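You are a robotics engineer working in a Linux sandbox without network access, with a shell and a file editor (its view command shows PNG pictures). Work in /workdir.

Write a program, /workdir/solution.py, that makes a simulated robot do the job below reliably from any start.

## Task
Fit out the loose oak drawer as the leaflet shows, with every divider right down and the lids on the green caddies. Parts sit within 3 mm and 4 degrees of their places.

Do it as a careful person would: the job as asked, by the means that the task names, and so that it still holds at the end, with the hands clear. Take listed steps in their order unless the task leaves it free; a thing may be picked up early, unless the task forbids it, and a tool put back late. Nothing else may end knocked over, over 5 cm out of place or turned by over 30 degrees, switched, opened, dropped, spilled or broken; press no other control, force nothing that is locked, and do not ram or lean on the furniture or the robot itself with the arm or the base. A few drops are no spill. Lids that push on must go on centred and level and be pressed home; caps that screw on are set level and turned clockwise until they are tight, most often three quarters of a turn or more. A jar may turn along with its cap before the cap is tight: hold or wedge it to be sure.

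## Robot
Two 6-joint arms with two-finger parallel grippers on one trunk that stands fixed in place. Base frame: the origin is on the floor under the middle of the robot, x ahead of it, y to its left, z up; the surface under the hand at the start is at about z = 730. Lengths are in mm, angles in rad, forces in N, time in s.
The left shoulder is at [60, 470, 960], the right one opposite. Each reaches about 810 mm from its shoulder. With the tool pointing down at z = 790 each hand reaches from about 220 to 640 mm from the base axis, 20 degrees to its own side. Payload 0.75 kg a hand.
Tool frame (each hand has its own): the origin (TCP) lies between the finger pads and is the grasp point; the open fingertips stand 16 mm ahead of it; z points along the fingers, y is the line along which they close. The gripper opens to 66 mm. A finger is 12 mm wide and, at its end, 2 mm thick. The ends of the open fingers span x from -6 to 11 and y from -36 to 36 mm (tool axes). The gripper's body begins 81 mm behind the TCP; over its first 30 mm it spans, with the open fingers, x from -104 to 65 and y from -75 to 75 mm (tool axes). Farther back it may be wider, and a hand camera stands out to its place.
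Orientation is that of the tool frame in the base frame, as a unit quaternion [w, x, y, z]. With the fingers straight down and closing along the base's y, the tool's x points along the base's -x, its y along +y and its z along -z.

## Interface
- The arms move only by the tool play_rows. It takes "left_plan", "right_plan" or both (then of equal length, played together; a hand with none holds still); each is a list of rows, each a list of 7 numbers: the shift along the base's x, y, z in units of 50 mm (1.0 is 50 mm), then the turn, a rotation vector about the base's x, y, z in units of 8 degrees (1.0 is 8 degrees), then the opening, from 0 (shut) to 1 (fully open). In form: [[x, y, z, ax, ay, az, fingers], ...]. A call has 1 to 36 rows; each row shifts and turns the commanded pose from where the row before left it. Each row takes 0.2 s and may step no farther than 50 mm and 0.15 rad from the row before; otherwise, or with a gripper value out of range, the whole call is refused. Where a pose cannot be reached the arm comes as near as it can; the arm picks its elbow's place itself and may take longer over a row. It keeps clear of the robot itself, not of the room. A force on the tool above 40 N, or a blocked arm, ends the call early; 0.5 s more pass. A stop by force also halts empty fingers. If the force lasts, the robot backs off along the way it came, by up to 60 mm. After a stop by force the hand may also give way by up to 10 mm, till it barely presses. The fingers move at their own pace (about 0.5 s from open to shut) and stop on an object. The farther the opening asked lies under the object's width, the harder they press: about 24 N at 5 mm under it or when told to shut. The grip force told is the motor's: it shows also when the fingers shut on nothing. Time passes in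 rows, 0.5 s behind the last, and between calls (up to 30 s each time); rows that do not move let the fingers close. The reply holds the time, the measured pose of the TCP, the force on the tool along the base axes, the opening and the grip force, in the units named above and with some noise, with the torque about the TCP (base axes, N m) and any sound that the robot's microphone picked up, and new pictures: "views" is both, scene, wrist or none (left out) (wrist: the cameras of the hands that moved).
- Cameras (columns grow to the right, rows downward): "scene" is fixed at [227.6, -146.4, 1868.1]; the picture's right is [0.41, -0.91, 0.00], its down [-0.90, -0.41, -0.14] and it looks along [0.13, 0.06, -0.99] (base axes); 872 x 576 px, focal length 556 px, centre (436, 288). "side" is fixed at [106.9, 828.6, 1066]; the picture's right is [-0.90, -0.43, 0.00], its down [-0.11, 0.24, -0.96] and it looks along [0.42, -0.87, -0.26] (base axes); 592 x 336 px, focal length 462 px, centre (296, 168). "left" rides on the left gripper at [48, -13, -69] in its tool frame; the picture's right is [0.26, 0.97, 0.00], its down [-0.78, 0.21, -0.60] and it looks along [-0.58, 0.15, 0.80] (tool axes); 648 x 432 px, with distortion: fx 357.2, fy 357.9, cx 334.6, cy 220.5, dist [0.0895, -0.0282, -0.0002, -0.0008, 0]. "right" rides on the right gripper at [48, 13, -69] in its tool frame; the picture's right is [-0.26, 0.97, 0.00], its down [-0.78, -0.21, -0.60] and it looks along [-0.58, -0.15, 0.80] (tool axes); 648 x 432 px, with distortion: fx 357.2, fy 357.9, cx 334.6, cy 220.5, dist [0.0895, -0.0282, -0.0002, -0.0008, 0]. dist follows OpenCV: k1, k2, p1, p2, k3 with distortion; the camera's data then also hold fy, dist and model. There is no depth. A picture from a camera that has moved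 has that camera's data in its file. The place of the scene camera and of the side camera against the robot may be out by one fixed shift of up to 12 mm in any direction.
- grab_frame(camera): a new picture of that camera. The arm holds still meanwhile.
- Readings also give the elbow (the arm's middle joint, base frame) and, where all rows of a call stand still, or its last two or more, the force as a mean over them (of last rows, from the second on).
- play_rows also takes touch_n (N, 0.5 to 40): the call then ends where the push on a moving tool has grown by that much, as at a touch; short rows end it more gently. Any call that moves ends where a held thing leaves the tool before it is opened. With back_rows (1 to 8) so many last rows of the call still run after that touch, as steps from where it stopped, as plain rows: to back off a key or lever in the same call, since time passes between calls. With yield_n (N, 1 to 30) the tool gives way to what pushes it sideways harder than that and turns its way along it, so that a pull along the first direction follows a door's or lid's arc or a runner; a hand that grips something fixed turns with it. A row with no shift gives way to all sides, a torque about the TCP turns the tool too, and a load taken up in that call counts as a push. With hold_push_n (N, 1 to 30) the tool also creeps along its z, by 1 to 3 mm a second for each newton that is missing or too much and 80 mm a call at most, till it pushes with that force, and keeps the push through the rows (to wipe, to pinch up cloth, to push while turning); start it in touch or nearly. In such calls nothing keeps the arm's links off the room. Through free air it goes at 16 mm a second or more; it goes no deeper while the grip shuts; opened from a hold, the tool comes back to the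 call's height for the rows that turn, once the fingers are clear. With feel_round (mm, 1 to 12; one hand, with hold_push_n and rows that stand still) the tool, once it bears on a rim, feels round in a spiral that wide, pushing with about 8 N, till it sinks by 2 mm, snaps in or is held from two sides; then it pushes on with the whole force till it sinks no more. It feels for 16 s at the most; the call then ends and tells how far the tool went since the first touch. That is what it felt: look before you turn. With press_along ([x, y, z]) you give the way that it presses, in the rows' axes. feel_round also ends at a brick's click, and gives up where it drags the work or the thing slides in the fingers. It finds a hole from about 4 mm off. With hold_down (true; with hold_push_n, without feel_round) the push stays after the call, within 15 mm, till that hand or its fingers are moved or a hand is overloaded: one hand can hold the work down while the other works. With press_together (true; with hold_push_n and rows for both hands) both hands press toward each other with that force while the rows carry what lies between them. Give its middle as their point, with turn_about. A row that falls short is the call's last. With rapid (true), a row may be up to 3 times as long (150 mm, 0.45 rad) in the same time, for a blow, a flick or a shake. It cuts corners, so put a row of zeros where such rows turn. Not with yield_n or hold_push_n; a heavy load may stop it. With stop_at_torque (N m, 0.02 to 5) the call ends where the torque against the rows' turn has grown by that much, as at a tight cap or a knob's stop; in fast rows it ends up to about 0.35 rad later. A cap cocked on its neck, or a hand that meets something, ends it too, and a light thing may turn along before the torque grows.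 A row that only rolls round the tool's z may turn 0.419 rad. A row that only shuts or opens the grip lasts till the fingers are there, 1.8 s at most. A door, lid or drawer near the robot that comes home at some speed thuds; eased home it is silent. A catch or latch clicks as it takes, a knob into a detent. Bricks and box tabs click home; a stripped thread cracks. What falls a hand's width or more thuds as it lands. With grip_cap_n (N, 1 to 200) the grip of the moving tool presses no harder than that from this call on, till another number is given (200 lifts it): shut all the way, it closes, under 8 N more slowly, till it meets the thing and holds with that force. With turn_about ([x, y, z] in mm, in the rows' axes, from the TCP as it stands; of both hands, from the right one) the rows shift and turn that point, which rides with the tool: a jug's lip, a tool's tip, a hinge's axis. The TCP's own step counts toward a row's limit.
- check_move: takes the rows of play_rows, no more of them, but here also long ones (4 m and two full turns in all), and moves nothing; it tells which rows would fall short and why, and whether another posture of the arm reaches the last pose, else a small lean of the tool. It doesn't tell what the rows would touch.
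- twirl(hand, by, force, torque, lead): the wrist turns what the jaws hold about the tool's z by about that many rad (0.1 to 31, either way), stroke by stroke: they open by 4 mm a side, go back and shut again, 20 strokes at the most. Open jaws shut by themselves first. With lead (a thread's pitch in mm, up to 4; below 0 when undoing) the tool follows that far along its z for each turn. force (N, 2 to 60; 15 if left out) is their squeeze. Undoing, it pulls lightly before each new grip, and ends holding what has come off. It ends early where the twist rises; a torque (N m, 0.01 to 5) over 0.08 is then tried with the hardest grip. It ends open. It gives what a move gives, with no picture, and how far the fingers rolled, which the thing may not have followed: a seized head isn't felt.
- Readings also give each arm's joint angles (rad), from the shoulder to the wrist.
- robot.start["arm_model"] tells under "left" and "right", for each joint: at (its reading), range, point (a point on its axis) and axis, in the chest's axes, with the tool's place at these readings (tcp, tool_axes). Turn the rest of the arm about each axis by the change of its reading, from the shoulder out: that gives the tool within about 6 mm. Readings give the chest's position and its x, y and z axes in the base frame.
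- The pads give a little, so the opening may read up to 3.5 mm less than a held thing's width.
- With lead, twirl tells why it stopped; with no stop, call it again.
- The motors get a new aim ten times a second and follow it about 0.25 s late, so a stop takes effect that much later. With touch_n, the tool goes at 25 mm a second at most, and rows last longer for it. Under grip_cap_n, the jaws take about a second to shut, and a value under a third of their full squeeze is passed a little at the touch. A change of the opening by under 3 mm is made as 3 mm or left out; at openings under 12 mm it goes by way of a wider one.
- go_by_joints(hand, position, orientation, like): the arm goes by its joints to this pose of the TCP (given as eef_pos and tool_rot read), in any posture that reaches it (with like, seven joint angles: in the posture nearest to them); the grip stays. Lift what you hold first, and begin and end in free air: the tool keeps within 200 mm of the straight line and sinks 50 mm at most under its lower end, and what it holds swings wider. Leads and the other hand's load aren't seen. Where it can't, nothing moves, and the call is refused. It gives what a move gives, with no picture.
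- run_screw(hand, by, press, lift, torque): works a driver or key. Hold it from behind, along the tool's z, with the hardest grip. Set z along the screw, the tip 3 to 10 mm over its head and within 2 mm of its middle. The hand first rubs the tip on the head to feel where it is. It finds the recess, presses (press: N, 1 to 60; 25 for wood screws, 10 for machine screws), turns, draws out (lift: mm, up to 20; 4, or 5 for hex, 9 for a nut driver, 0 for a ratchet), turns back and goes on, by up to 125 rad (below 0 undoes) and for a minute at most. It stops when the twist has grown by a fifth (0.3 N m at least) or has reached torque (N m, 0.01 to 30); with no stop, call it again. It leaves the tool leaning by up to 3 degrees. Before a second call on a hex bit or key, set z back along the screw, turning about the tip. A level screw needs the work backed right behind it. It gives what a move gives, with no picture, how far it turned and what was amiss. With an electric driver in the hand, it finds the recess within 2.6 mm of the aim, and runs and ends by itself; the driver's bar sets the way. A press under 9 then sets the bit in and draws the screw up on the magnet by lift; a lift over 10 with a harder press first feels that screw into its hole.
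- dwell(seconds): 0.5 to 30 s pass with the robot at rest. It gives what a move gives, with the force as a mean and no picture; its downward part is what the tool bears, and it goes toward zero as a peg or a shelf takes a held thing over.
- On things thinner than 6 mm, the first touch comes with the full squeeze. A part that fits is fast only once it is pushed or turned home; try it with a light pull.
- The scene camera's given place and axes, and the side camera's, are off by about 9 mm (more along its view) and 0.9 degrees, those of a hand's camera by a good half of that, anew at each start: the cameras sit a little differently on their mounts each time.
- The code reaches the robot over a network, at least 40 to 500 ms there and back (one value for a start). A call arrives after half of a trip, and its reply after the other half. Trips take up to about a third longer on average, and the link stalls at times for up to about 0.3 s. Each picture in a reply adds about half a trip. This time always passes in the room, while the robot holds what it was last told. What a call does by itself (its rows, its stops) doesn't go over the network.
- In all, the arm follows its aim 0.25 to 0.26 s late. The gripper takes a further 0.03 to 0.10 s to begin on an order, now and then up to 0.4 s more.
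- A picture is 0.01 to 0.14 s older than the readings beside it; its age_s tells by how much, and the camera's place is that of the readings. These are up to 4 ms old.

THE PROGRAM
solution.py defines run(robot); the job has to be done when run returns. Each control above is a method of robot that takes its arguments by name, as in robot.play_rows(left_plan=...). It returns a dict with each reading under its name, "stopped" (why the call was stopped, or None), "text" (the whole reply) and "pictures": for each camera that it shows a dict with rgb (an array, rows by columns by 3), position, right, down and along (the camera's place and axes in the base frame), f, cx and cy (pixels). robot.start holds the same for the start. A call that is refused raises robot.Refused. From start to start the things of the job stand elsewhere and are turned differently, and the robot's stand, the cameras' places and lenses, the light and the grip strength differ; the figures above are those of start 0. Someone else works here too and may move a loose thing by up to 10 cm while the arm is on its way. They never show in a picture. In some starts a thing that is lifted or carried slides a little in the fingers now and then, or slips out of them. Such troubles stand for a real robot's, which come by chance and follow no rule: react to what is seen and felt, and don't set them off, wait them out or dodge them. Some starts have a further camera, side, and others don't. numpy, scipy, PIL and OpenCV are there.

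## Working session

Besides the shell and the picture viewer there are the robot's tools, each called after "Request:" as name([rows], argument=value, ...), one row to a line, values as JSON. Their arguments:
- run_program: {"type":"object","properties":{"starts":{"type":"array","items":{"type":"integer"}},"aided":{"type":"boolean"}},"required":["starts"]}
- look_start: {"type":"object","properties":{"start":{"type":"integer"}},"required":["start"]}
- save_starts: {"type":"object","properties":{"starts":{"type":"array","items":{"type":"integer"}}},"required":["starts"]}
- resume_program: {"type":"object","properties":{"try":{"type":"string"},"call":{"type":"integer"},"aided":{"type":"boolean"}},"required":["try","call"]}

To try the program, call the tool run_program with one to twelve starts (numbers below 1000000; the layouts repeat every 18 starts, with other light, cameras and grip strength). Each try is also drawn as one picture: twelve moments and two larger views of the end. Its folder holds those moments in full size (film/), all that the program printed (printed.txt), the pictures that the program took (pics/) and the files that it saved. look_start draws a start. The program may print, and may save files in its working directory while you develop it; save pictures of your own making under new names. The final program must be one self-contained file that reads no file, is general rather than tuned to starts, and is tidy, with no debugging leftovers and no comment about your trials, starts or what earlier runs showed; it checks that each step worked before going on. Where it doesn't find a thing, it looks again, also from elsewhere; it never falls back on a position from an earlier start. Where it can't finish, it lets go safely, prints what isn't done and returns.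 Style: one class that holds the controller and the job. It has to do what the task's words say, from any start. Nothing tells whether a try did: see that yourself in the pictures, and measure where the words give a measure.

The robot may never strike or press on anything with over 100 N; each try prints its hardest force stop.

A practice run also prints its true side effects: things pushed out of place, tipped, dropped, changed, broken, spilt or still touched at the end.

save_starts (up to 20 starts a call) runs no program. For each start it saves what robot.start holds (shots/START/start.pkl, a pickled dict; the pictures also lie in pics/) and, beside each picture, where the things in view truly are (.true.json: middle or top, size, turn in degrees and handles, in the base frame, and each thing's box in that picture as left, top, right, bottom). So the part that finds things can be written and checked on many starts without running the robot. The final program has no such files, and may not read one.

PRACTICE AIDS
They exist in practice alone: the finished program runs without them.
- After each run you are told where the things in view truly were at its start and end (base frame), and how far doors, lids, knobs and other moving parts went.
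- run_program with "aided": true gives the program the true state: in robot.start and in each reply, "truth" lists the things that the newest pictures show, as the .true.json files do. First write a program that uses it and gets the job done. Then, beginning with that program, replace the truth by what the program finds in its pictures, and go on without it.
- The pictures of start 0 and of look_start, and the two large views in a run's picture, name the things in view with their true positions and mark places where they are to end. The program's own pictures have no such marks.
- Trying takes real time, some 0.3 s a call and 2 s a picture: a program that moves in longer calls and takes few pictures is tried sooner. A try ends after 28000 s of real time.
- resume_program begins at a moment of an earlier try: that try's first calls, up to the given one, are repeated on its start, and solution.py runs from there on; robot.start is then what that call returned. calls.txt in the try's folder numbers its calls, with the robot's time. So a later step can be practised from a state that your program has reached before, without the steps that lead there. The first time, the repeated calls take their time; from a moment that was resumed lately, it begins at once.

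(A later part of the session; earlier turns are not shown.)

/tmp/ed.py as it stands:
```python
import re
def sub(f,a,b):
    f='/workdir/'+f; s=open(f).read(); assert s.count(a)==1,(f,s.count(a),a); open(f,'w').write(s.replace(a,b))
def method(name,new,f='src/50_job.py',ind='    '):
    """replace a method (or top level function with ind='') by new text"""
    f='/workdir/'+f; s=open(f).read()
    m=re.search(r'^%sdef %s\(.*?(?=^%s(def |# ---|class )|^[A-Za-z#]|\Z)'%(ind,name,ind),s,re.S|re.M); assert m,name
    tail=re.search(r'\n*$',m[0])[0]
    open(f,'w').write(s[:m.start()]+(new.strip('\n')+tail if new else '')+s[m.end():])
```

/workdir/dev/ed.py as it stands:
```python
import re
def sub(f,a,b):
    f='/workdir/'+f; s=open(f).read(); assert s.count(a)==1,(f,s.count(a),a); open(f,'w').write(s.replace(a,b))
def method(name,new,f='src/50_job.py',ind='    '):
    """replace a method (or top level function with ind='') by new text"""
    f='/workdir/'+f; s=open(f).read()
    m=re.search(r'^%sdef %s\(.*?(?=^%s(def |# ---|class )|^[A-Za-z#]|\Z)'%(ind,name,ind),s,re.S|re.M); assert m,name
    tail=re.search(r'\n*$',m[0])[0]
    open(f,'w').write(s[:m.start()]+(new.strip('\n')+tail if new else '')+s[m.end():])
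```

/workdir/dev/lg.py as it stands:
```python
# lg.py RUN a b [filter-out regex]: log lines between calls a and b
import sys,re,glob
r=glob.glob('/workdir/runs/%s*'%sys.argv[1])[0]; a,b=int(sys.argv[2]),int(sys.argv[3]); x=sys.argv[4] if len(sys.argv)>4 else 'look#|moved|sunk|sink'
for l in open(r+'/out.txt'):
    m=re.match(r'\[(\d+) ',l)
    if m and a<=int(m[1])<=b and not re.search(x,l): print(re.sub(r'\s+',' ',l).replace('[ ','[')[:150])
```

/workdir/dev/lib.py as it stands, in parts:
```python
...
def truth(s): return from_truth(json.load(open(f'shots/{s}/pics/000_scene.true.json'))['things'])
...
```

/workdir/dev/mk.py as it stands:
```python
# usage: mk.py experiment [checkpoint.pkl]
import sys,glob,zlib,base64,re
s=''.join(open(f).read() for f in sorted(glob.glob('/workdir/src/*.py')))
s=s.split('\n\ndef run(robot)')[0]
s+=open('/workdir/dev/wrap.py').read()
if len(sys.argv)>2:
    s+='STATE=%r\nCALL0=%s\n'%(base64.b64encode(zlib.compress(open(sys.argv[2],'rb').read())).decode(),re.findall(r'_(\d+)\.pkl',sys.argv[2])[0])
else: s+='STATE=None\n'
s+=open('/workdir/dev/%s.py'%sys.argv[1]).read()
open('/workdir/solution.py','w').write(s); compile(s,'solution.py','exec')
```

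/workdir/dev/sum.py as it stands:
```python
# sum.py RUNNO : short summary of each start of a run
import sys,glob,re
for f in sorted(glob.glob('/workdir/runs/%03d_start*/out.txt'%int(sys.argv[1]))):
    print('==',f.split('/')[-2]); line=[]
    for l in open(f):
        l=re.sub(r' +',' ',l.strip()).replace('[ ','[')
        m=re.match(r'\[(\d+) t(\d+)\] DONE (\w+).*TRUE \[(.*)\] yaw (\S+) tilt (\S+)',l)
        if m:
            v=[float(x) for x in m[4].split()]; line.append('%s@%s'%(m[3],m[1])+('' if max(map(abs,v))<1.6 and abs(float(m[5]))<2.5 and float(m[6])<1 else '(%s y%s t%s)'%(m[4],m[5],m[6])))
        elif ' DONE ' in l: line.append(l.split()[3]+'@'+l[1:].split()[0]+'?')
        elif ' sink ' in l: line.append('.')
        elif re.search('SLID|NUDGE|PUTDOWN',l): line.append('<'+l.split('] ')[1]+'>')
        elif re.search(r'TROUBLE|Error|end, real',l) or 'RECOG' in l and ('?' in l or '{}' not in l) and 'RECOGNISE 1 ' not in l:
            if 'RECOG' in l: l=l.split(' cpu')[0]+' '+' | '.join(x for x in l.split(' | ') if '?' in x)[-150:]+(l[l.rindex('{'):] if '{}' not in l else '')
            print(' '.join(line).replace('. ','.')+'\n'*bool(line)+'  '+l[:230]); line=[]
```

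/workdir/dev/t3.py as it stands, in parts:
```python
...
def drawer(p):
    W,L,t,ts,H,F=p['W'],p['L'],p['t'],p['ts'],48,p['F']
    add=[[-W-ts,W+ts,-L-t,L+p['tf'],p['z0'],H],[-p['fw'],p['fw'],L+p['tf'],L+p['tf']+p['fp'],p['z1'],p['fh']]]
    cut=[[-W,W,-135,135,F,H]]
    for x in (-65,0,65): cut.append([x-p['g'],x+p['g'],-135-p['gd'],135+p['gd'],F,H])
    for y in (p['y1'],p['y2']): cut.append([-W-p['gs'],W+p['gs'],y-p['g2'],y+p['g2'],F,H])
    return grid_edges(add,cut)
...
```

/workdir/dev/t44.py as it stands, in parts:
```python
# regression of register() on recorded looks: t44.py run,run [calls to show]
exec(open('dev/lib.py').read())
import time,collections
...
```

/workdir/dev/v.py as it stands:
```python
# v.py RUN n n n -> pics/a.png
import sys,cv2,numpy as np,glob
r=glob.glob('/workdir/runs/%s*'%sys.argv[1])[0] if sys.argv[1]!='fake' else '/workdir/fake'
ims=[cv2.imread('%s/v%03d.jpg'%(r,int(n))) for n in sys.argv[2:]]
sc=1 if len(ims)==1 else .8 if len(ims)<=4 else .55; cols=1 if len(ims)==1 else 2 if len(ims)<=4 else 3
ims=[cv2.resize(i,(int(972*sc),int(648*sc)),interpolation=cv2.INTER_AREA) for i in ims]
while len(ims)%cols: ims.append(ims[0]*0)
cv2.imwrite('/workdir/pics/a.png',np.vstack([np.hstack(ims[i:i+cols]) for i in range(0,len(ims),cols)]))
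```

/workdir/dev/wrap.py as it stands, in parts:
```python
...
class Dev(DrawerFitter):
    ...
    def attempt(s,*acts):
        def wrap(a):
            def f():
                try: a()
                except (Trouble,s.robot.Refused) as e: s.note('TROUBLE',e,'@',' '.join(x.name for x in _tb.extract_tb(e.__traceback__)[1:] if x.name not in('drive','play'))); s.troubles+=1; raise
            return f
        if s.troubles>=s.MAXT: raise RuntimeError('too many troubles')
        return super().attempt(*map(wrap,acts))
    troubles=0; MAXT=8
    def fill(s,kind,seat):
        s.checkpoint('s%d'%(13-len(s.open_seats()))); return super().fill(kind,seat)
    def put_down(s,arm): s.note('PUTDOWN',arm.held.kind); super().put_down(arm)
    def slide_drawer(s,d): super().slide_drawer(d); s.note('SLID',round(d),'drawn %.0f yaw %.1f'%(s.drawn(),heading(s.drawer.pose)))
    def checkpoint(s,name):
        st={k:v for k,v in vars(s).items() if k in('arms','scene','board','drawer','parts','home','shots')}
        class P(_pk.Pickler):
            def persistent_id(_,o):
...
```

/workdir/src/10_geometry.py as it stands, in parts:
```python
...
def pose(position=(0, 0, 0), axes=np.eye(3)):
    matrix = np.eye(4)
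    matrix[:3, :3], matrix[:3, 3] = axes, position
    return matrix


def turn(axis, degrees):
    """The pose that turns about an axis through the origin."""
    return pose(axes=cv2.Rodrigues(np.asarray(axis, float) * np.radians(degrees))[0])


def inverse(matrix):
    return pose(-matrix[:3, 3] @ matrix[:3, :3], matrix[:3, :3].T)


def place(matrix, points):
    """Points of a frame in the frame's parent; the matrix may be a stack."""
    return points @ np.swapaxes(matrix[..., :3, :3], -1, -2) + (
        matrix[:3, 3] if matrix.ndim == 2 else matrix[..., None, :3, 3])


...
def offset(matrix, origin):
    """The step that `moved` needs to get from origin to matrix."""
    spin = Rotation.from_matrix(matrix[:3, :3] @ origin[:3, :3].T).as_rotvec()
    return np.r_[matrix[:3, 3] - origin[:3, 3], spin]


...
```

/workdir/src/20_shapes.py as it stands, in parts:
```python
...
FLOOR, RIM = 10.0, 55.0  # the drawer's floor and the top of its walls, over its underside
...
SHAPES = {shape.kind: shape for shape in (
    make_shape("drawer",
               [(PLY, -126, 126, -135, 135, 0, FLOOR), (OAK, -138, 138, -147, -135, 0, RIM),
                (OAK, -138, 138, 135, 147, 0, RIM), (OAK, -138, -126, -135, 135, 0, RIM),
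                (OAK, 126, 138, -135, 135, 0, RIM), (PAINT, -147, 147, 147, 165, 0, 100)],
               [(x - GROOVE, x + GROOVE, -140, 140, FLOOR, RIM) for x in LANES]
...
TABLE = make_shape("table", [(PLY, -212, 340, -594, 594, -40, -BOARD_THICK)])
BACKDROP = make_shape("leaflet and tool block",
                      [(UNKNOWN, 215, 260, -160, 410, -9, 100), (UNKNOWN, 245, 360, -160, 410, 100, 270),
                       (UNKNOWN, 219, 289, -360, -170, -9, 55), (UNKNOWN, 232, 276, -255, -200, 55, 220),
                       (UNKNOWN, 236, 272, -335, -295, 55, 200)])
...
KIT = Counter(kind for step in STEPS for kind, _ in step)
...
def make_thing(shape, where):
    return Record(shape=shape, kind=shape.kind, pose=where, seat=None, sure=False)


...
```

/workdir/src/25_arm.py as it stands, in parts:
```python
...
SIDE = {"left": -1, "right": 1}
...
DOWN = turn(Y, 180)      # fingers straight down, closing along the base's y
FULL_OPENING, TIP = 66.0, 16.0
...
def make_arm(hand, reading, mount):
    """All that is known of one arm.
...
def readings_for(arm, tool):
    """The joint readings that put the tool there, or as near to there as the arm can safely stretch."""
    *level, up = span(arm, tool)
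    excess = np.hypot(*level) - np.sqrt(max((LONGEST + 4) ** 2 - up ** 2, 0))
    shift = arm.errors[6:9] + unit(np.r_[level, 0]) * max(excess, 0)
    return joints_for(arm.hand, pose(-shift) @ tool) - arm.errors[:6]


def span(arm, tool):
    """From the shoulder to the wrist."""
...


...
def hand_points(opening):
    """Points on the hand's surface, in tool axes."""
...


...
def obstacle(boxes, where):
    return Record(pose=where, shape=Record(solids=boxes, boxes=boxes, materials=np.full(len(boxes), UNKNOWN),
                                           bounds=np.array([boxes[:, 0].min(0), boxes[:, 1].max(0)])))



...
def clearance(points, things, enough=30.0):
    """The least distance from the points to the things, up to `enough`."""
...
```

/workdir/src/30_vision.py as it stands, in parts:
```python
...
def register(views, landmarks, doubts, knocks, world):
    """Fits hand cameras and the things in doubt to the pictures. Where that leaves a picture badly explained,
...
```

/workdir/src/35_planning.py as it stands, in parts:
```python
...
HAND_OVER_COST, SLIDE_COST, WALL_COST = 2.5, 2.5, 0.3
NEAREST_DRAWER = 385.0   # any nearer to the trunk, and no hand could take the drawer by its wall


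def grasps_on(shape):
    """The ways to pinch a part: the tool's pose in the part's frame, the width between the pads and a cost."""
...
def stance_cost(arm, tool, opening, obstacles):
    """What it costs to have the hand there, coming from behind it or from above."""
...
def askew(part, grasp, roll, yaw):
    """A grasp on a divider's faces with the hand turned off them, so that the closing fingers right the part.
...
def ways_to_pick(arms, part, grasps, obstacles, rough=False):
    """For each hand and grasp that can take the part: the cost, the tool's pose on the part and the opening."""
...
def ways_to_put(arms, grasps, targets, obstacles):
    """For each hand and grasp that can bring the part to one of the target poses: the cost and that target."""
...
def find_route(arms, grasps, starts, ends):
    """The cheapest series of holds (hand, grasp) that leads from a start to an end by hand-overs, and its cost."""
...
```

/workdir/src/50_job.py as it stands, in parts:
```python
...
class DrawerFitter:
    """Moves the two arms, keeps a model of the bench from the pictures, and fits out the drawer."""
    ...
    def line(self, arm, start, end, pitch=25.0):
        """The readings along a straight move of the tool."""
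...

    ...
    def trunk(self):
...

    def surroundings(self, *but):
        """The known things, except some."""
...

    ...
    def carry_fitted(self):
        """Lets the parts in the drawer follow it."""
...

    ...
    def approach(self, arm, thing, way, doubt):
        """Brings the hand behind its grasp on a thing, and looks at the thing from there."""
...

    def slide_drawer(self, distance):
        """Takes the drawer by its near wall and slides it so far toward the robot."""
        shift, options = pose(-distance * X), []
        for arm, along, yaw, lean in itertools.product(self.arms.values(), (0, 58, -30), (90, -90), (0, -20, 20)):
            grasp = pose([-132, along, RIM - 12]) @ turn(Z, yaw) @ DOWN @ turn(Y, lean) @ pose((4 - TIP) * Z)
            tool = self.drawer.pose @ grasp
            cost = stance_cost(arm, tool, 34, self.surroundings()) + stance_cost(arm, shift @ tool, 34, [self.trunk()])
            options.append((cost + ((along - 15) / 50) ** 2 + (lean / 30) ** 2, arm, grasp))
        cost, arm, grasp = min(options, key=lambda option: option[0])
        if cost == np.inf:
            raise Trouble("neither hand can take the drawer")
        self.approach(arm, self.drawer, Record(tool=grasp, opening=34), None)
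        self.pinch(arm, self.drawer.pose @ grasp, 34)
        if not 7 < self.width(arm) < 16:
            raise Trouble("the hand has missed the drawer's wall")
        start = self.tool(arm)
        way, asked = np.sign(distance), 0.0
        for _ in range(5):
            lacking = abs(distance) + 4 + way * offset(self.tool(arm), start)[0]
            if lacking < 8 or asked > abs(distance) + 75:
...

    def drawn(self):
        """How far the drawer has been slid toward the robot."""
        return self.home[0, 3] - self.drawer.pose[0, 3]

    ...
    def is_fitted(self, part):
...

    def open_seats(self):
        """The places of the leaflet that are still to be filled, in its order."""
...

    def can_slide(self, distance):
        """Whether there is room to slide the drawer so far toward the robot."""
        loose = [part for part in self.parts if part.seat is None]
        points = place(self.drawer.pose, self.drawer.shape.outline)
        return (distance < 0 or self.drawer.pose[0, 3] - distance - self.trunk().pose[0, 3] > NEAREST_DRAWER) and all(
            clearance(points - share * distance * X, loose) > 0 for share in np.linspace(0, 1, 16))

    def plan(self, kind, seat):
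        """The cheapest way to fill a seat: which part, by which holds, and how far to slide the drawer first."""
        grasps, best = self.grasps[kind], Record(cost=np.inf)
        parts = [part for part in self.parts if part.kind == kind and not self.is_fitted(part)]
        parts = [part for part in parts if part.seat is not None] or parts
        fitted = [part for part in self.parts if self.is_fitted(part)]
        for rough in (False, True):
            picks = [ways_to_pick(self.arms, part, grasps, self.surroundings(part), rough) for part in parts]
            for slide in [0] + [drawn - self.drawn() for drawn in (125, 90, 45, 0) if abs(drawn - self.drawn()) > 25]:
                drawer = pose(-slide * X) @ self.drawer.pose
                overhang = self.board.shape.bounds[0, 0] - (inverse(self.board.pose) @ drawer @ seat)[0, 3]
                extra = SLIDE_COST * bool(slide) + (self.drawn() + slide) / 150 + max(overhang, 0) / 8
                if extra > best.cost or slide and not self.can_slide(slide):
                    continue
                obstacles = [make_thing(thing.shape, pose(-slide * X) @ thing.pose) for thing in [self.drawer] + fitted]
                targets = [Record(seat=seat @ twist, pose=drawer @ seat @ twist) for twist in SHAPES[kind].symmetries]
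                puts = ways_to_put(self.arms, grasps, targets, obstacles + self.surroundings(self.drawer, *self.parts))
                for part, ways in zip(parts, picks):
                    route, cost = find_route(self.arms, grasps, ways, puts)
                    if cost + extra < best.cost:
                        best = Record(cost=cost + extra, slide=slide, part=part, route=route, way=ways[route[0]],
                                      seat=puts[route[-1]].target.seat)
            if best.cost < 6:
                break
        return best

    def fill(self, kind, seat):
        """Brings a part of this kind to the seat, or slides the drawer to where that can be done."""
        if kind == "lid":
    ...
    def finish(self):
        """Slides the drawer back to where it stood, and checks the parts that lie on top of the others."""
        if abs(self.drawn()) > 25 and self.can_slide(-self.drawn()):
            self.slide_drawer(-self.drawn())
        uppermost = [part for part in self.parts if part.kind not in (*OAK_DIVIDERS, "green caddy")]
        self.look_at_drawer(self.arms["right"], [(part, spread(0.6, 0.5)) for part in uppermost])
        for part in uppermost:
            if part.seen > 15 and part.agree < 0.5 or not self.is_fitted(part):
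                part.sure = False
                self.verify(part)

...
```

```bash
cd /workdir; python3 dev/sum.py 24 | cut -c1-250 | head -24; python3 dev/lg.py 024_start26 60 135 'look#|moved|sink|sunk| est' | cut -c1-170 | head -20; python3 dev/v.py 024_start26 $(ls runs/024_start26/v*.jpg | tail -1 | grep -o '[0-9]*.jpg' | cut -c1-3)
```

```text
== 024_start23
  [25 t97] RECOGNISE 11 lid? 451,-561,747 t1 0.89/50 | short? 631,-449,755 t1 0.97/127 m2.4 {}
....one@76 ....lane@126 .....lane@182 ....long@234(-2.-0.5 0. y0.0 t0.0) <SLID 124 drawn 122 yaw -2.4> ....short@284 <SLID -122 drawn -2 yaw -1.1> ......short@345 ....green@378 ......green@426(-2.2 -0.8 0. y0.0 t0.0) ....walnut@455 ......walnut@495 .
  [569 t1352] end, real 1905 s, cpu 237 s, MB 690
== 024_start24
  [31 t110] RECOGNISE 14 short? 636,-374,754 t1 0.94/97 m1.1 | short? 588,-262,759 t1 0.99/104 m1.0 {}
.....one@73 ....lane@121 ....lane@156 ....long@206 ....short@267 ....short@299 ....green@330(-2.5 -2.0. y0.0 t0.0) ....green@362 ....walnut@394 ....walnut@425 .lid@451 .lid@479
  [484 t1153] end, real 1637 s, cpu 242 s, MB 791
== 024_start25
  [31 t114] RECOGNISE 14 short? 590,-324,759 t0 0.89/127 m0.8 {}
......one@94 ....lane@140 ....lane@175 .....long@228 ....short@259 ....short@290 ....green@320 ......green@362 ....walnut@395 ....walnut@426 .lid@450(0.5 2.9 0.5 y0.3 t0.0) .lid@475(-0.2 2.1 0.5 y-0.9 t0.0)
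  [481 t1150] end, real 1655 s, cpu 243 s, MB 732
== 024_start26
  [29 t114] RECOGNISE 13 short? 616,-166,755 t0 0.98/151 m1.5 | short? 625,-262,759 t0 0.91/88 m1.1 {}
  [33 t156] RECOGNISE 15 short? 624,-262,759 t1 0.92/166 m2.4 {}
  [35 t189] RECOGNISE 16 {'short divider': 1}
.........one@102
  [102 t357] TROUBLE neither hand can take the drawer @ fill_all fill fill slide_drawer slide_drawer
  [107 t382] RECOGNISE 2 {'short divider': 1}
  [133 t463] TROUBLE neither hand can take the drawer @ fill_all fill fill slide_drawer slide_drawer
  [134 t463] TROUBLE neither hand can take the drawer @ fill_all fill fill slide_drawer slide_drawer
  [135 t463] TROUBLE neither hand can take the drawer @ fill_all fill fill slide_drawer slide_drawer
  [136 t463] TROUBLE neither hand can take the drawer @ fill_all fill fill slide_drawer slide_drawer
  [137 t463] TROUBLE neither hand can take the drawer @ fill_all fill fill slide_drawer slide_drawer
[102 t357] PLAN lane divider [65. 0.] cost 4.6 slide 124 (('left', 72),) [503.3 331.5 758.9] lean 12 cpu 0.7 
[102 t357] TROUBLE neither hand can take the drawer @ fill_all fill fill slide_drawer slide_drawer 
[105 t371] RECOGNISE 1 cpu 4 short? 613,-259,777 t32 0.89/20 m0.0 {} 
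[107 t382] RECOGNISE 2 cpu 5 {'short divider': 1} 
[133 t463] RECOGNISE 14 cpu 18 short 625,-262,759 t1 0.94/219 m3.5 {} 
[133 t463] PLAN lane divider [65. 0.] cost 4.6 slide 124 (('left', 72),) [503.3 331.5 758.9] lean 12 cpu 0.7 
[133 t463] TROUBLE neither hand can take the drawer @ fill_all fill fill slide_drawer slide_drawer 
[134 t463] RECOGNISE 1 cpu 0 {} 
[134 t463] PLAN lane divider [65. 0.] cost 4.6 slide 125 (('left', 72),) [503.3 331.5 758.9] lean 12 cpu 0.7 
[134 t463] TROUBLE neither hand can take the drawer @ fill_all fill fill slide_drawer slide_drawer 
[135 t463] RECOGNISE 1 cpu 0 {} 
[135 t463] PLAN lane divider [65. 0.] cost 4.6 slide 125 (('left', 72),) [503.3 331.5 758.9] lean 12 cpu 0.7 
[135 t463] TROUBLE neither hand can take the drawer @ fill_all fill fill slide_drawer slide_drawer 
```

View /workdir/pics/a.png

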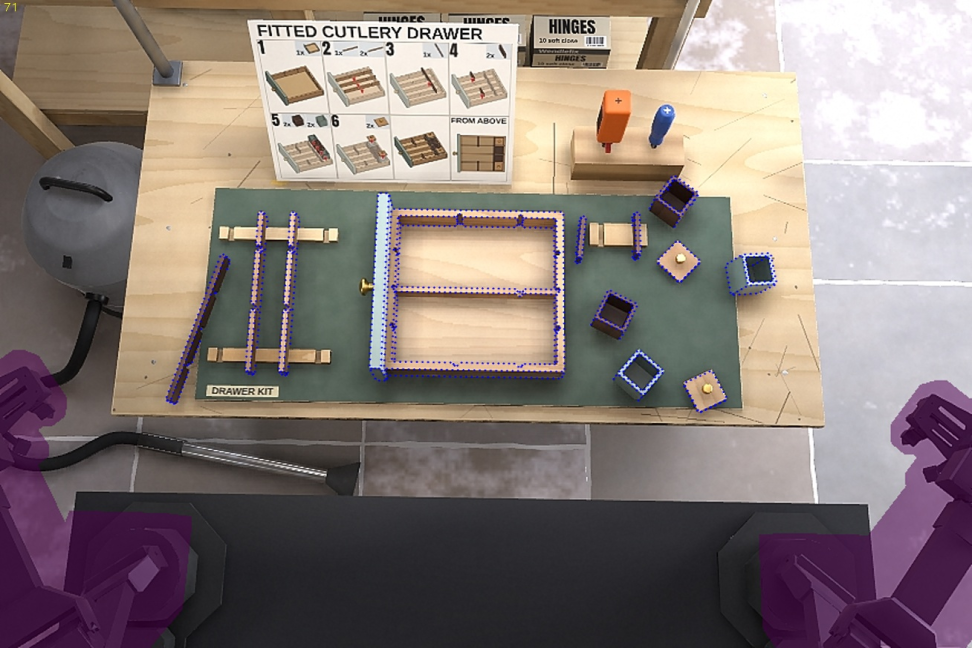

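```bash
cd /workdir
python3 - <<'E'
import json
for s in (4,13,15,1,9,10):
    for t in json.load(open(f'/workdir/shots/{s}/pics/000_scene.true.json'))['things']:
        if 'walnut div' in t['name'] or 'board' in t['name'] and s in (4,13): print(s,t['name'][:5],t['centre'],t['yaw'],t['tilt'],end=' | ')
    print()
E
cat > dev/t45.py <<'E'
exec(open('dev/lib.py').read())
arms={h:make_arm(h,pose([300,-150*SIDE[h],1000])@DOWN,np.eye(4)) for h in SIDE}; arm=arms['right']
T=truth(4); board=[t for t in T if t.kind=='board'][0]; dr=[t for t in T if t.kind=='drawer'][0]
p=max([t for t in T if t.kind=='short divider'],key=lambda t:t.pose[0,3]); G=grasps_on(p.shape)
dr.pose=pose(-90*X)@dr.pose
O=dict(board=board,table=make_thing(TABLE,board.pose),back=make_thing(BACKDROP,board.pose),dr=dr); R=[]
for g in G:
    if (p.pose@g.pose)[2,2]>-.2 or g.width>10: continue
    for roll,yaw in itertools.product(range(-54,55,9),(0,-20,20,-40,40)):
        if np.linalg.norm(span(arm,p.pose@g.pose@turn(X,roll)@turn(Z,yaw)))>610: continue
        tool,w=askew(p,g,roll,yaw); t=p.pose@tool; L=np.linalg.norm(span(arm,t))
        if L<596:
            c={k:round(clearance(place(t,hand_points(w+9)),[o],9),1) for k,o in O.items()}
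            R.append((-min(c.values()),round(L),roll,yaw,g.depth,g.pose[0,3].round(),round(w),round(np.degrees(np.arccos(-t[2,2]))),readings_for(arm,t)[3:].round(2),c))
R.sort(key=lambda r:r[0]); print(len(R))
for r in R[:6]+[r for r in R if r[1]<588][:6]: print(*r[1:-1],*r[-1].values())
E
timeout 300 python3 dev/t45.py;  python3 - <<'E'
import cv2,numpy as np
a=cv2.imread('/workdir/shots/13/pics/000_scene.png')[40:150,350:480]; b=cv2.imread('/workdir/shots/4/pics/000_scene.png')[180:290,530:660]; c=cv2.imread('/workdir/shots/13/pics/000_scene.png')[340:450,170:300]
cv2.imwrite('/workdir/pics/a.png',np.hstack([cv2.resize(i,None,fx=3.6,fy=3.6,interpolation=cv2.INTER_CUBIC) for i in (a,b,c)]))
E
```

```text
4 long  [517.0, 380.0, 759.0] 0.0 0 | 4 short [727.0, -218.0, 746.0] -87.0 0 | 4 short [630.0, -325.0, 759.0] 0.0 0 | 4 drawe [525.0, -40.0, 741.0] -90.0 0 | 
13 long  [543.0, 389.0, 734.0] 1.0 90 | 13 short [680.0, -303.0, 741.0] 90.0 56 | 13 short [519.0, -374.0, 755.0] -83.0 0 | 13 drawe [475.0, -90.0, 741.0] -90.0 0 | 
15 long  [528.0, 372.0, 755.0] -153.0 4 | 15 short [671.0, -300.0, 746.0] -89.0 0 | 15 short [548.0, -375.0, 755.0] 77.0 0 | 
1 long  [517.0, 430.0, 759.0] 0.0 0 | 1 short [697.0, -201.0, 755.0] 130.0 0 | 1 short [573.0, -289.0, 755.0] 50.0 0 | 
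9 long  [567.0, 380.0, 759.0] 0.0 0 | 9 short [706.0, -234.0, 755.0] -6.0 0 | 9 short [736.0, -334.0, 755.0] 70.0 0 | 
10 long  [518.0, 380.0, 759.0] 0.0 0 | 10 short [696.0, -247.0, 755.0] -58.0 0 | 10 short [630.0, -325.0, 759.0] 0.0 0 | 
2981
595 -36 0 8 2.0 15 36 [-0.32  0.73  2.12] 6.4 9 4.2 9
574 45 0 8 -2.0 18 45 [-0.63  0.48 -0.72] 3.7 9 4.5 9
573 -45 0 8 2.0 18 45 [-0.63  0.47  2.43] 3.7 9 4.5 9
570 45 0 8 10.0 18 45 [-0.63  0.45 -0.72] 3.7 9 3.9 9
569 -45 0 8 14.0 18 45 [-0.63  0.44  2.42] 3.7 9 3.9 9
577 36 -20 8 -8.0 16 42 [ 0.34  0.47 -1.75] 5.6 9 3.6 9
574 45 0 8 -2.0 18 45 [-0.63  0.48 -0.72] 3.7 9 4.5 9
573 -45 0 8 2.0 18 45 [-0.63  0.47  2.43] 3.7 9 4.5 9
570 45 0 8 10.0 18 45 [-0.63  0.45 -0.72] 3.7 9 3.9 9
569 -45 0 8 14.0 18 45 [-0.63  0.44  2.42] 3.7 9 3.9 9
577 36 -20 8 -8.0 16 42 [ 0.34  0.47 -1.75] 5.6 9 3.6 9
585 36 0 8 1.0 16 38 [-0.05  0.59 -1.15] 6.5 9 3.6 9
```

View /workdir/pics/a.png

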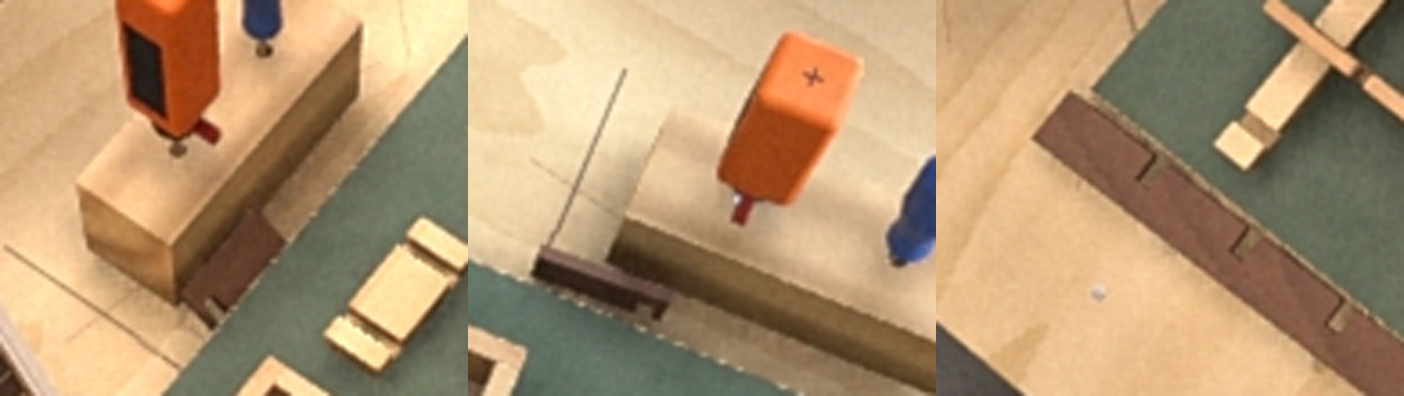

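```bash
cd /workdir; timeout 500 python3 dev/t20.py 4 15 1 > /tmp/a.txt & timeout 500 python3 dev/t20.py 9 10 13; wait; cat /tmp/a.txt; cat dev/fake.py dev/h1.py | cut -c1-220
```

```text
9 [570.  -48.5] on@90 l 2.1|la@125 lr 3.6|la@90 l 1.0|lo@0 lr 3.5|['sh@0 *-55/0 inf', 'sh@90 *rlr 14.9', 'sh@125 rlr 9.3']|sh@125 *r 4.8|gr@90 r 1.1|wa@0 r 1.5|li@0 r 2.3 17s
10 [520.  -48.5] on@125 lr 4.7|la@125 l 2.1|la@0 l 1.9|lo@0 lr 3.5|['sh@0 *-117/0 inf', 'sh@90 *rlr 10.8', 'sh@125 *r 8.3']|gr@0 r 1.8 20s
13 [470.  -97.5] on@90 l 1.1|la@125 l 2.3|la@0 l 2.1|['lo@0 *-0/46 inf', 'lo@90 *-0/46 inf', 'lo@125 *-0/46 inf']|['sh@0 *rlr 13.5', 'sh@90 *r 9.9', 'sh@125 *r 9.7'] 17s
4 [520.  -48.5] on@90 l 1.0|la@125 l 2.1|la@0 l 1.9|lo@0 lr 3.5|['sh@0 *-0/0 inf', 'sh@90 *-0/32 inf', 'sh@125 *-0/67 inf']|gr@0 r 2.0 10s
15 [470.  -98.5] on@90 l 1.1|la@125 l 2.3|la@0 l 2.1|lo@0 lr 3.1|['sh@0 *r 7.6', 'sh@90 *r 7.2', 'sh@125 *r 6.4'] 21s
1 [520.    2.5] on@0 l 2.4|la@90 l 2.4|lo@125 l 3.1|['sh@0 *-118/0 inf', 'sh@90 *rlrl 13.6', 'sh@125 *rlrl 13.0']|sh@0 r 1.8|gr@90 r 0.7|li@0 r 1.8 14s
import os; os.environ["OMP_NUM_THREADS"]=os.environ["OPENBLAS_NUM_THREADS"]="1"
# kinematic stand-in (no contacts) to catch plain bugs offline: python3 dev/fake.py LAYOUT
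import sys,os,pickle,json
exec(compile(open('/workdir/solution.py').read(),'solution.py','exec'))
class Fake:
    class Refused(Exception): pass
    def __init__(s,n):
        s.start=pickle.load(open(f'/workdir/shots/{n}/start.pkl','rb')); s.tr=json.load(open(f'/workdir/shots/{n}/pics/000_scene.true.json'))['things']
        s.start['truth']=s.tr; s.T=from_truth(s.tr); s.t=0; s.a={}; s.rng=np.random.default_rng(n)
        s.T.append(make_thing(TABLE,[t for t in s.T if t.kind=='board'][0].pose))
        for h in SIDE:
            w,*xyz=s.start[h+'_tool_rot']; T=pose(s.start[h+'_eef_pos'],Rotation.from_quat([*xyz,w]).as_matrix())
            a=make_arm(h,T,inverse(T)@make_view(s.start['pictures'][h]).pose); a.cmd=T; a.w=66.; a.errors=s.rng.normal(size=15)*np.r_[[.015]*6,[3]*6,[.005]*3]; s.a[h]=a
    def reply(s):
        r=dict(time=s.t,stopped=None,text='')
        for h,a in s.a.items():
            T=links(h,a.joints)[-1]; x,y,z,w=Rotation.from_matrix(T[:3,:3]).as_quat()
            r.update({h+'_eef_pos':T[:3,3].round(1),h+'_tool_rot':np.round([w,x,y,z],3),h+'_gripper_width':a.w,h+'_wrist_force':np.zeros(3),h+'_grasp_force':0})
        return r
    def play_rows(s,**kw):
        for h,a in s.a.items():
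            rows=kw.get(h+'_plan',[]); assert len(rows)<=36
            for r in rows:
                assert np.linalg.norm(r[:3])<=1 and np.linalg.norm(r[3:6])*8<=8.59 and 0<=r[6]<=1,r
                a.cmd=moved(a.cmd,np.array(r[:6])*np.repeat([50,np.radians(8)],3)); q=joints_for(h,a.cmd); s.t+=.2
                assert np.abs(links(h,q)[-1]-a.cmd).max()<.1,'unreachable'
                a.joints=np.clip(a.joints,q-a.play,q+a.play); T=tool_at(a,a.joints); w=r[6]*66
                if a.held and w>a.w+1:
                    o=s.a[OTHER[h]]
                    if o.held is a.held: o.grip=inverse(tool_at(o,o.joints))@a.held.pose
                    elif a.held.kind!='drawer':
                        t=a.held; D=[x for x in s.T if x.kind=='drawer'][0].pose
                        c=[D@seat@tw for st in STEPS for k,seat in st if k==t.kind for tw in t.shape.symmetries if np.abs(corner_shifts(t.shape,t.pose,D@seat@tw)).max()<30]
                        t.pose=c[0] if c else pose(Z*max(0,(739 if abs(t.pose[1,3]-D[1,3])<450 else 730)-place(t.pose,t.shape.outline)[:,2].min()))@t.pose
                    a.held=None
                if not a.held:
                    a.w=w
                    for t in s.T if w<1 else []:
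                        if t.kind in('board','table'): continue
                        if clearance(place(T,block([2],np.linspace(-25,25,26),[13])),[t])==0:
                            P=place(inverse(T)@t.pose,skin(t.shape.boxes,3)); P=P[(abs(P[:,0]-2)<5)&(abs(P[:,2]-11)<5)&(abs(P[:,1])<35),1]
                            a.held=t; a.grip=pose(-Y*(P.max()+P.min())/2)@inverse(T)@t.pose; a.w=np.ptp(P)-1; break
                if a.held and s.a[OTHER[h]].held is not a.held:
                    old=a.held.pose; a.held.pose=T@a.grip
                    if a.held.kind=='drawer':
                        d=offset(a.held.pose,old); a.held.pose=pose([d[0],d[1],0])@old
                        for t in s.T:
                            if t is not a.held and t.kind not in('board','table') and (abs(place(inverse(old),t.pose[:3,3]))<[135,135,90]).all(): t.pose=pose([d[0],d[1],0])@t.pose
        s.t+=.5; r=s.reply()
        if kw.get('views')=='wrist': r['pictures']={h:s.grab_frame(h)['pictures'][h] for h in s.a if h+'_plan' in kw}
        return r
    def grab_frame(s,camera):
        p=dict(s.start['pictures'][camera]); v=make_view(p); a=s.a.get(camera)
        if a:
            C=links(camera,a.joints)[-1]@a.mount; p.update(position=C[:3,3],right=C[:3,0],down=C[:3,1],along=C[:3,2]); v.pose=camera_at(a,tool_at(a,a.joints))
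        px=pixel_grid(v,1); im=np.concatenate([render(v,s.T,c)[0] for c in np.array_split(px,8)]).reshape(v.rgb.shape)
        for b in s.a.values(): cover(v,arm_hulls(b,tool_at(b,b.joints),b.w)[:2 if b is a else 9],0)
        im[~v.free]=30; p['rgb']=cv2.GaussianBlur(im,(0,0),.7).astype(np.uint8)
        return dict(pictures={camera:p},stopped=None,text='',truth=s.tr)
STATE=None
FD='/workdir/fake/'+sys.argv[1]; os.makedirs(FD,exist_ok=True); os.chdir(FD)
if len(sys.argv)>2: exec(open('/workdir/dev/'+sys.argv[2]).read())
run(Fake(int(sys.argv[1])))
_pi=Dev.put_in; _seen=set()
def pi(s,arm,seat):
    k=arm.held.kind
    if k not in _seen and k in('one-slot divider','short divider','lid','green caddy'): _seen.add(k); raise Trouble('injected')
    return _pi(s,arm,seat)
Dev.put_in=pi
```

```bash
cd /workdir; cat > /tmp/e.py <<'E'
exec(open('dev/ed.py').read())
f='src/50_job.py'
s=open(f).read()
a=s.index('    def slide_drawer(self'); b=s.index('        self.approach(arm, self.drawer, Record(')
s=s[:a]+'''    def way_to_slide(self, distance):
        """The hand and grasp for sliding the drawer so far toward the robot; None where there is no room for it."""
        shift, options = pose(-distance * X), []
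        loose = [part for part in self.parts if part.seat is None]
        points = place(self.drawer.pose, self.drawer.shape.outline)
        if any(clearance(points - share * distance * X, loose) == 0 for share in np.linspace(0, 1, 16)):
            return None
        for arm, along, yaw, lean in itertools.product(self.arms.values(), (0, 58, -30), (90, -90), (0, -20, 20)):
            grasp = pose([-132, along, RIM - 12]) @ turn(Z, yaw) @ DOWN @ turn(Y, lean) @ pose((4 - TIP) * Z)
            tool = self.drawer.pose @ grasp
            cost = stance_cost(arm, tool, 34, self.surroundings()[1:]) + ((along - 15) / 50) ** 2 + (lean / 30) ** 2
            cost += stance_cost(arm, shift @ tool, 34, [self.trunk()] * bool(distance > 0))
            options += [(cost, arm, grasp)] * bool(cost < np.inf)
        return min(options, key=lambda option: option[0])[1:] if options else None

    def slide_drawer(self, distance):
        """Takes the drawer by its near wall and slides it so far toward the robot."""
        arm, grasp = self.way_to_slide(distance)
'''+s[b:]
open(f,'w').write(s)
method('can_slide','')
method('plan','''
    def plan(self, kind, seat):
        """The cheapest way to fill a seat: which part, by which holds, and how far to slide the drawer first."""
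        grasps, best = self.grasps[kind], Record(cost=np.inf)
        parts = [part for part in self.parts if part.kind == kind and not self.is_fitted(part)]
        parts = [part for part in parts if part.seat is not None] or parts
        slides = [drawn - self.drawn() for drawn in (130, 120, 110, 90, 45, 0) if abs(drawn - self.drawn()) > 18]
        slides = [slide for slide in slides if self.way_to_slide(slide)]
        slides = [0] + slides[:1] + [slide for slide in slides[1:] if slide + self.drawn() < 100]
        for rough, slide in itertools.product((False, True), slides):
            shift = pose(-slide * X)
            overhang = self.board.shape.bounds[0, 0] - (inverse(self.board.pose) @ shift @ self.drawer.pose @ seat)[0, 3]
            extra = SLIDE_COST * bool(slide) + (self.drawn() + slide) / 150 + max(overhang, 0) / 8
            if extra + 3 * rough > best.cost or rough and best.cost < 6:
                continue
            targets = [Record(seat=seat @ twist, pose=shift @ self.drawer.pose @ seat @ twist)
                       for twist in SHAPES[kind].symmetries]
            loose = [part for part in self.parts if not self.is_fitted(part)]
            puts = ways_to_put(self.arms, grasps, targets, self.after_slide(shift, self.surroundings(*loose)))
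            for part in parts if puts else []:
                twin, *others = self.after_slide(shift, [part] + self.surroundings(part))
                picks = ways_to_pick(self.arms, twin, grasps, others, rough)
                route, cost = find_route(self.arms, grasps, picks, puts)
                if cost + extra < best.cost:
                    best = Record(cost=cost + extra, slide=slide, part=part, route=route, way=picks[route[0]],
                                  seat=puts[route[-1]].target.seat)
        return best
''')
sub(f,'''    def drawn(self):''','''    def after_slide(self, shift, things):
        """The things as they would stand with the drawer shifted."""
        return [make_thing(thing.shape, shift @ thing.pose) if thing is self.drawer or thing.seat is not None else thing
                for thing in things]

    def drawn(self):''')
sub(f,'''self.can_slide(-self.drawn())''','''self.way_to_slide(-self.drawn())''')
sub('src/35_planning.py','''NEAREST_DRAWER = 385.0   # any nearer to the trunk, and no hand could take the drawer by its wall
''','')
sub('src/25_arm.py','''    return Record(pose=where, shape=Record(''','''    return Record(pose=where, seat=None, shape=Record(''')
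E
python3 /tmp/e.py; cat > dev/dry.py <<'E'
# planner dry run on true layouts
exec(open('dev/lib.py').read())
import time
def fitter(s):
    st=pickle.load(open(f'shots/{s}/start.pkl','rb')); d=DrawerFitter(Record(start=st)); T=truth(s)
    d.board=[t for t in T if t.kind=='board'][0]; d.drawer=[t for t in T if t.kind=='drawer'][0]; d.home=d.drawer.pose
    d.parts=[t for t in T if t.kind in KIT]
    for p in d.parts:
        if p.tilt>50: p.pose=p.pose@turn(X,p.tilt)
    return d
if __name__=='__main__' and sys.argv[0].endswith('dry.py'):
  for s in map(int,sys.argv[1:]):
    d=fitter(s); line=[]; t0=time.time()
    for _ in range(30):
        if not d.open_seats(): break
        kind,seat=d.open_seats()[0]; p=d.plan(kind,seat)
        if p.cost==np.inf:
            line.append(kind[:2]+' NONE'); q=[q for q in d.parts if q.kind==kind and q.seat is None][0]; q.seat=seat
        elif p.slide: line.append('<%d>'%p.slide); d.drawer.pose=pose(-p.slide*X)@d.drawer.pose
        else:
            p.part.seat=p.seat; g=d.grasps[kind][p.route[0][1]]; sk=np.degrees(np.linalg.norm(offset(p.way.tool,g.pose)[3:]))
            if p.cost>2.5: line.append('%s %s %.1f%s'%(kind[:2],''.join(h[0] for h,_ in p.route),p.cost,'*%.0f'%sk if sk>1 else ''))
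        d.carry_fitted()
    print(s,' | '.join(line),'%.0fs'%(time.time()-t0),flush=True)
E
timeout 570 python3 dev/dry.py 4 15 1 8 0 2 3 5 6 > /tmp/a.txt & timeout 570 python3 dev/dry.py 9 10 13 7 11 12 14 16 17; wait; cat /tmp/a.txt
```

```text
9 on lr 4.4 | <130> | la lr 4.2 | la l 3.0 | lo lr 4.4 | sh rlr 10.0 | <-85> | sh r 5.1*26 44s
10 on lr 5.8*14 | la lr 5.1 | lo lr 3.5 | <120> | sh rlr 7.3 | <-120> | sh r 4.2*26 66s
13 on lr 3.1 | la lr 3.3 | lo NONE | sh NONE 14s
7 on lr 3.1 | la lr 3.3 | lo lr 3.2 14s
11 on lr 3.1 | la lr 3.3 | lo lr 3.2 | <45> | sh r 3.4 19s
12 on lr 3.1 | la lr 3.3 | lo lr 3.1 15s
14 la lr 4.5 | lo lr 3.2 | sh rl 7.6 | sh r 5.7*26 29s
16 on lr 3.2 | la lr 4.3 | la lr 3.3 | lo lr 3.2 | <120> | <-120> 23s
17 lo lr 3.1 | sh rl 8.6*26 20s
4 on lr 3.5 | la lr 5.1 | lo lr 3.5 | <120> | sh rlr 7.3 | <-120> | sh rlr 15.6*53 45s
15 on lr 3.1 | la lr 3.3 | lo lr 3.1 | sh r 6.0*36 18s
1 <120> | lo l 4.1 | sh rl 6.3 | <-30> | sh r 6.9*36 54s
8 <120> | lo l 3.7 | sh rl 9.1*26 | <-30> | sh rlr 6.7 59s
0 on lr 5.7*14 | la lr 3.3 | lo lr 3.1 18s
2 sh rl 4.8 | sh r 3.1 14s
3 la lr 3.8 | lo lr 3.2 | <45> | sh r 4.4*14 34s
5 on lr 3.2 | la lr 4.3 | la lr 3.3 | lo lr 3.2 | <120> | <-120> 22s
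6 la lr 3.8 | lo lr 3.5 | sh rlr 9.5 22s
```

```bash
cd /workdir; sed -i 's/troubles=0; MAXT=8/troubles=0; MAXT=6/' dev/wrap.py; python3 dev/mk.py x0
```

```text
(no output)
```

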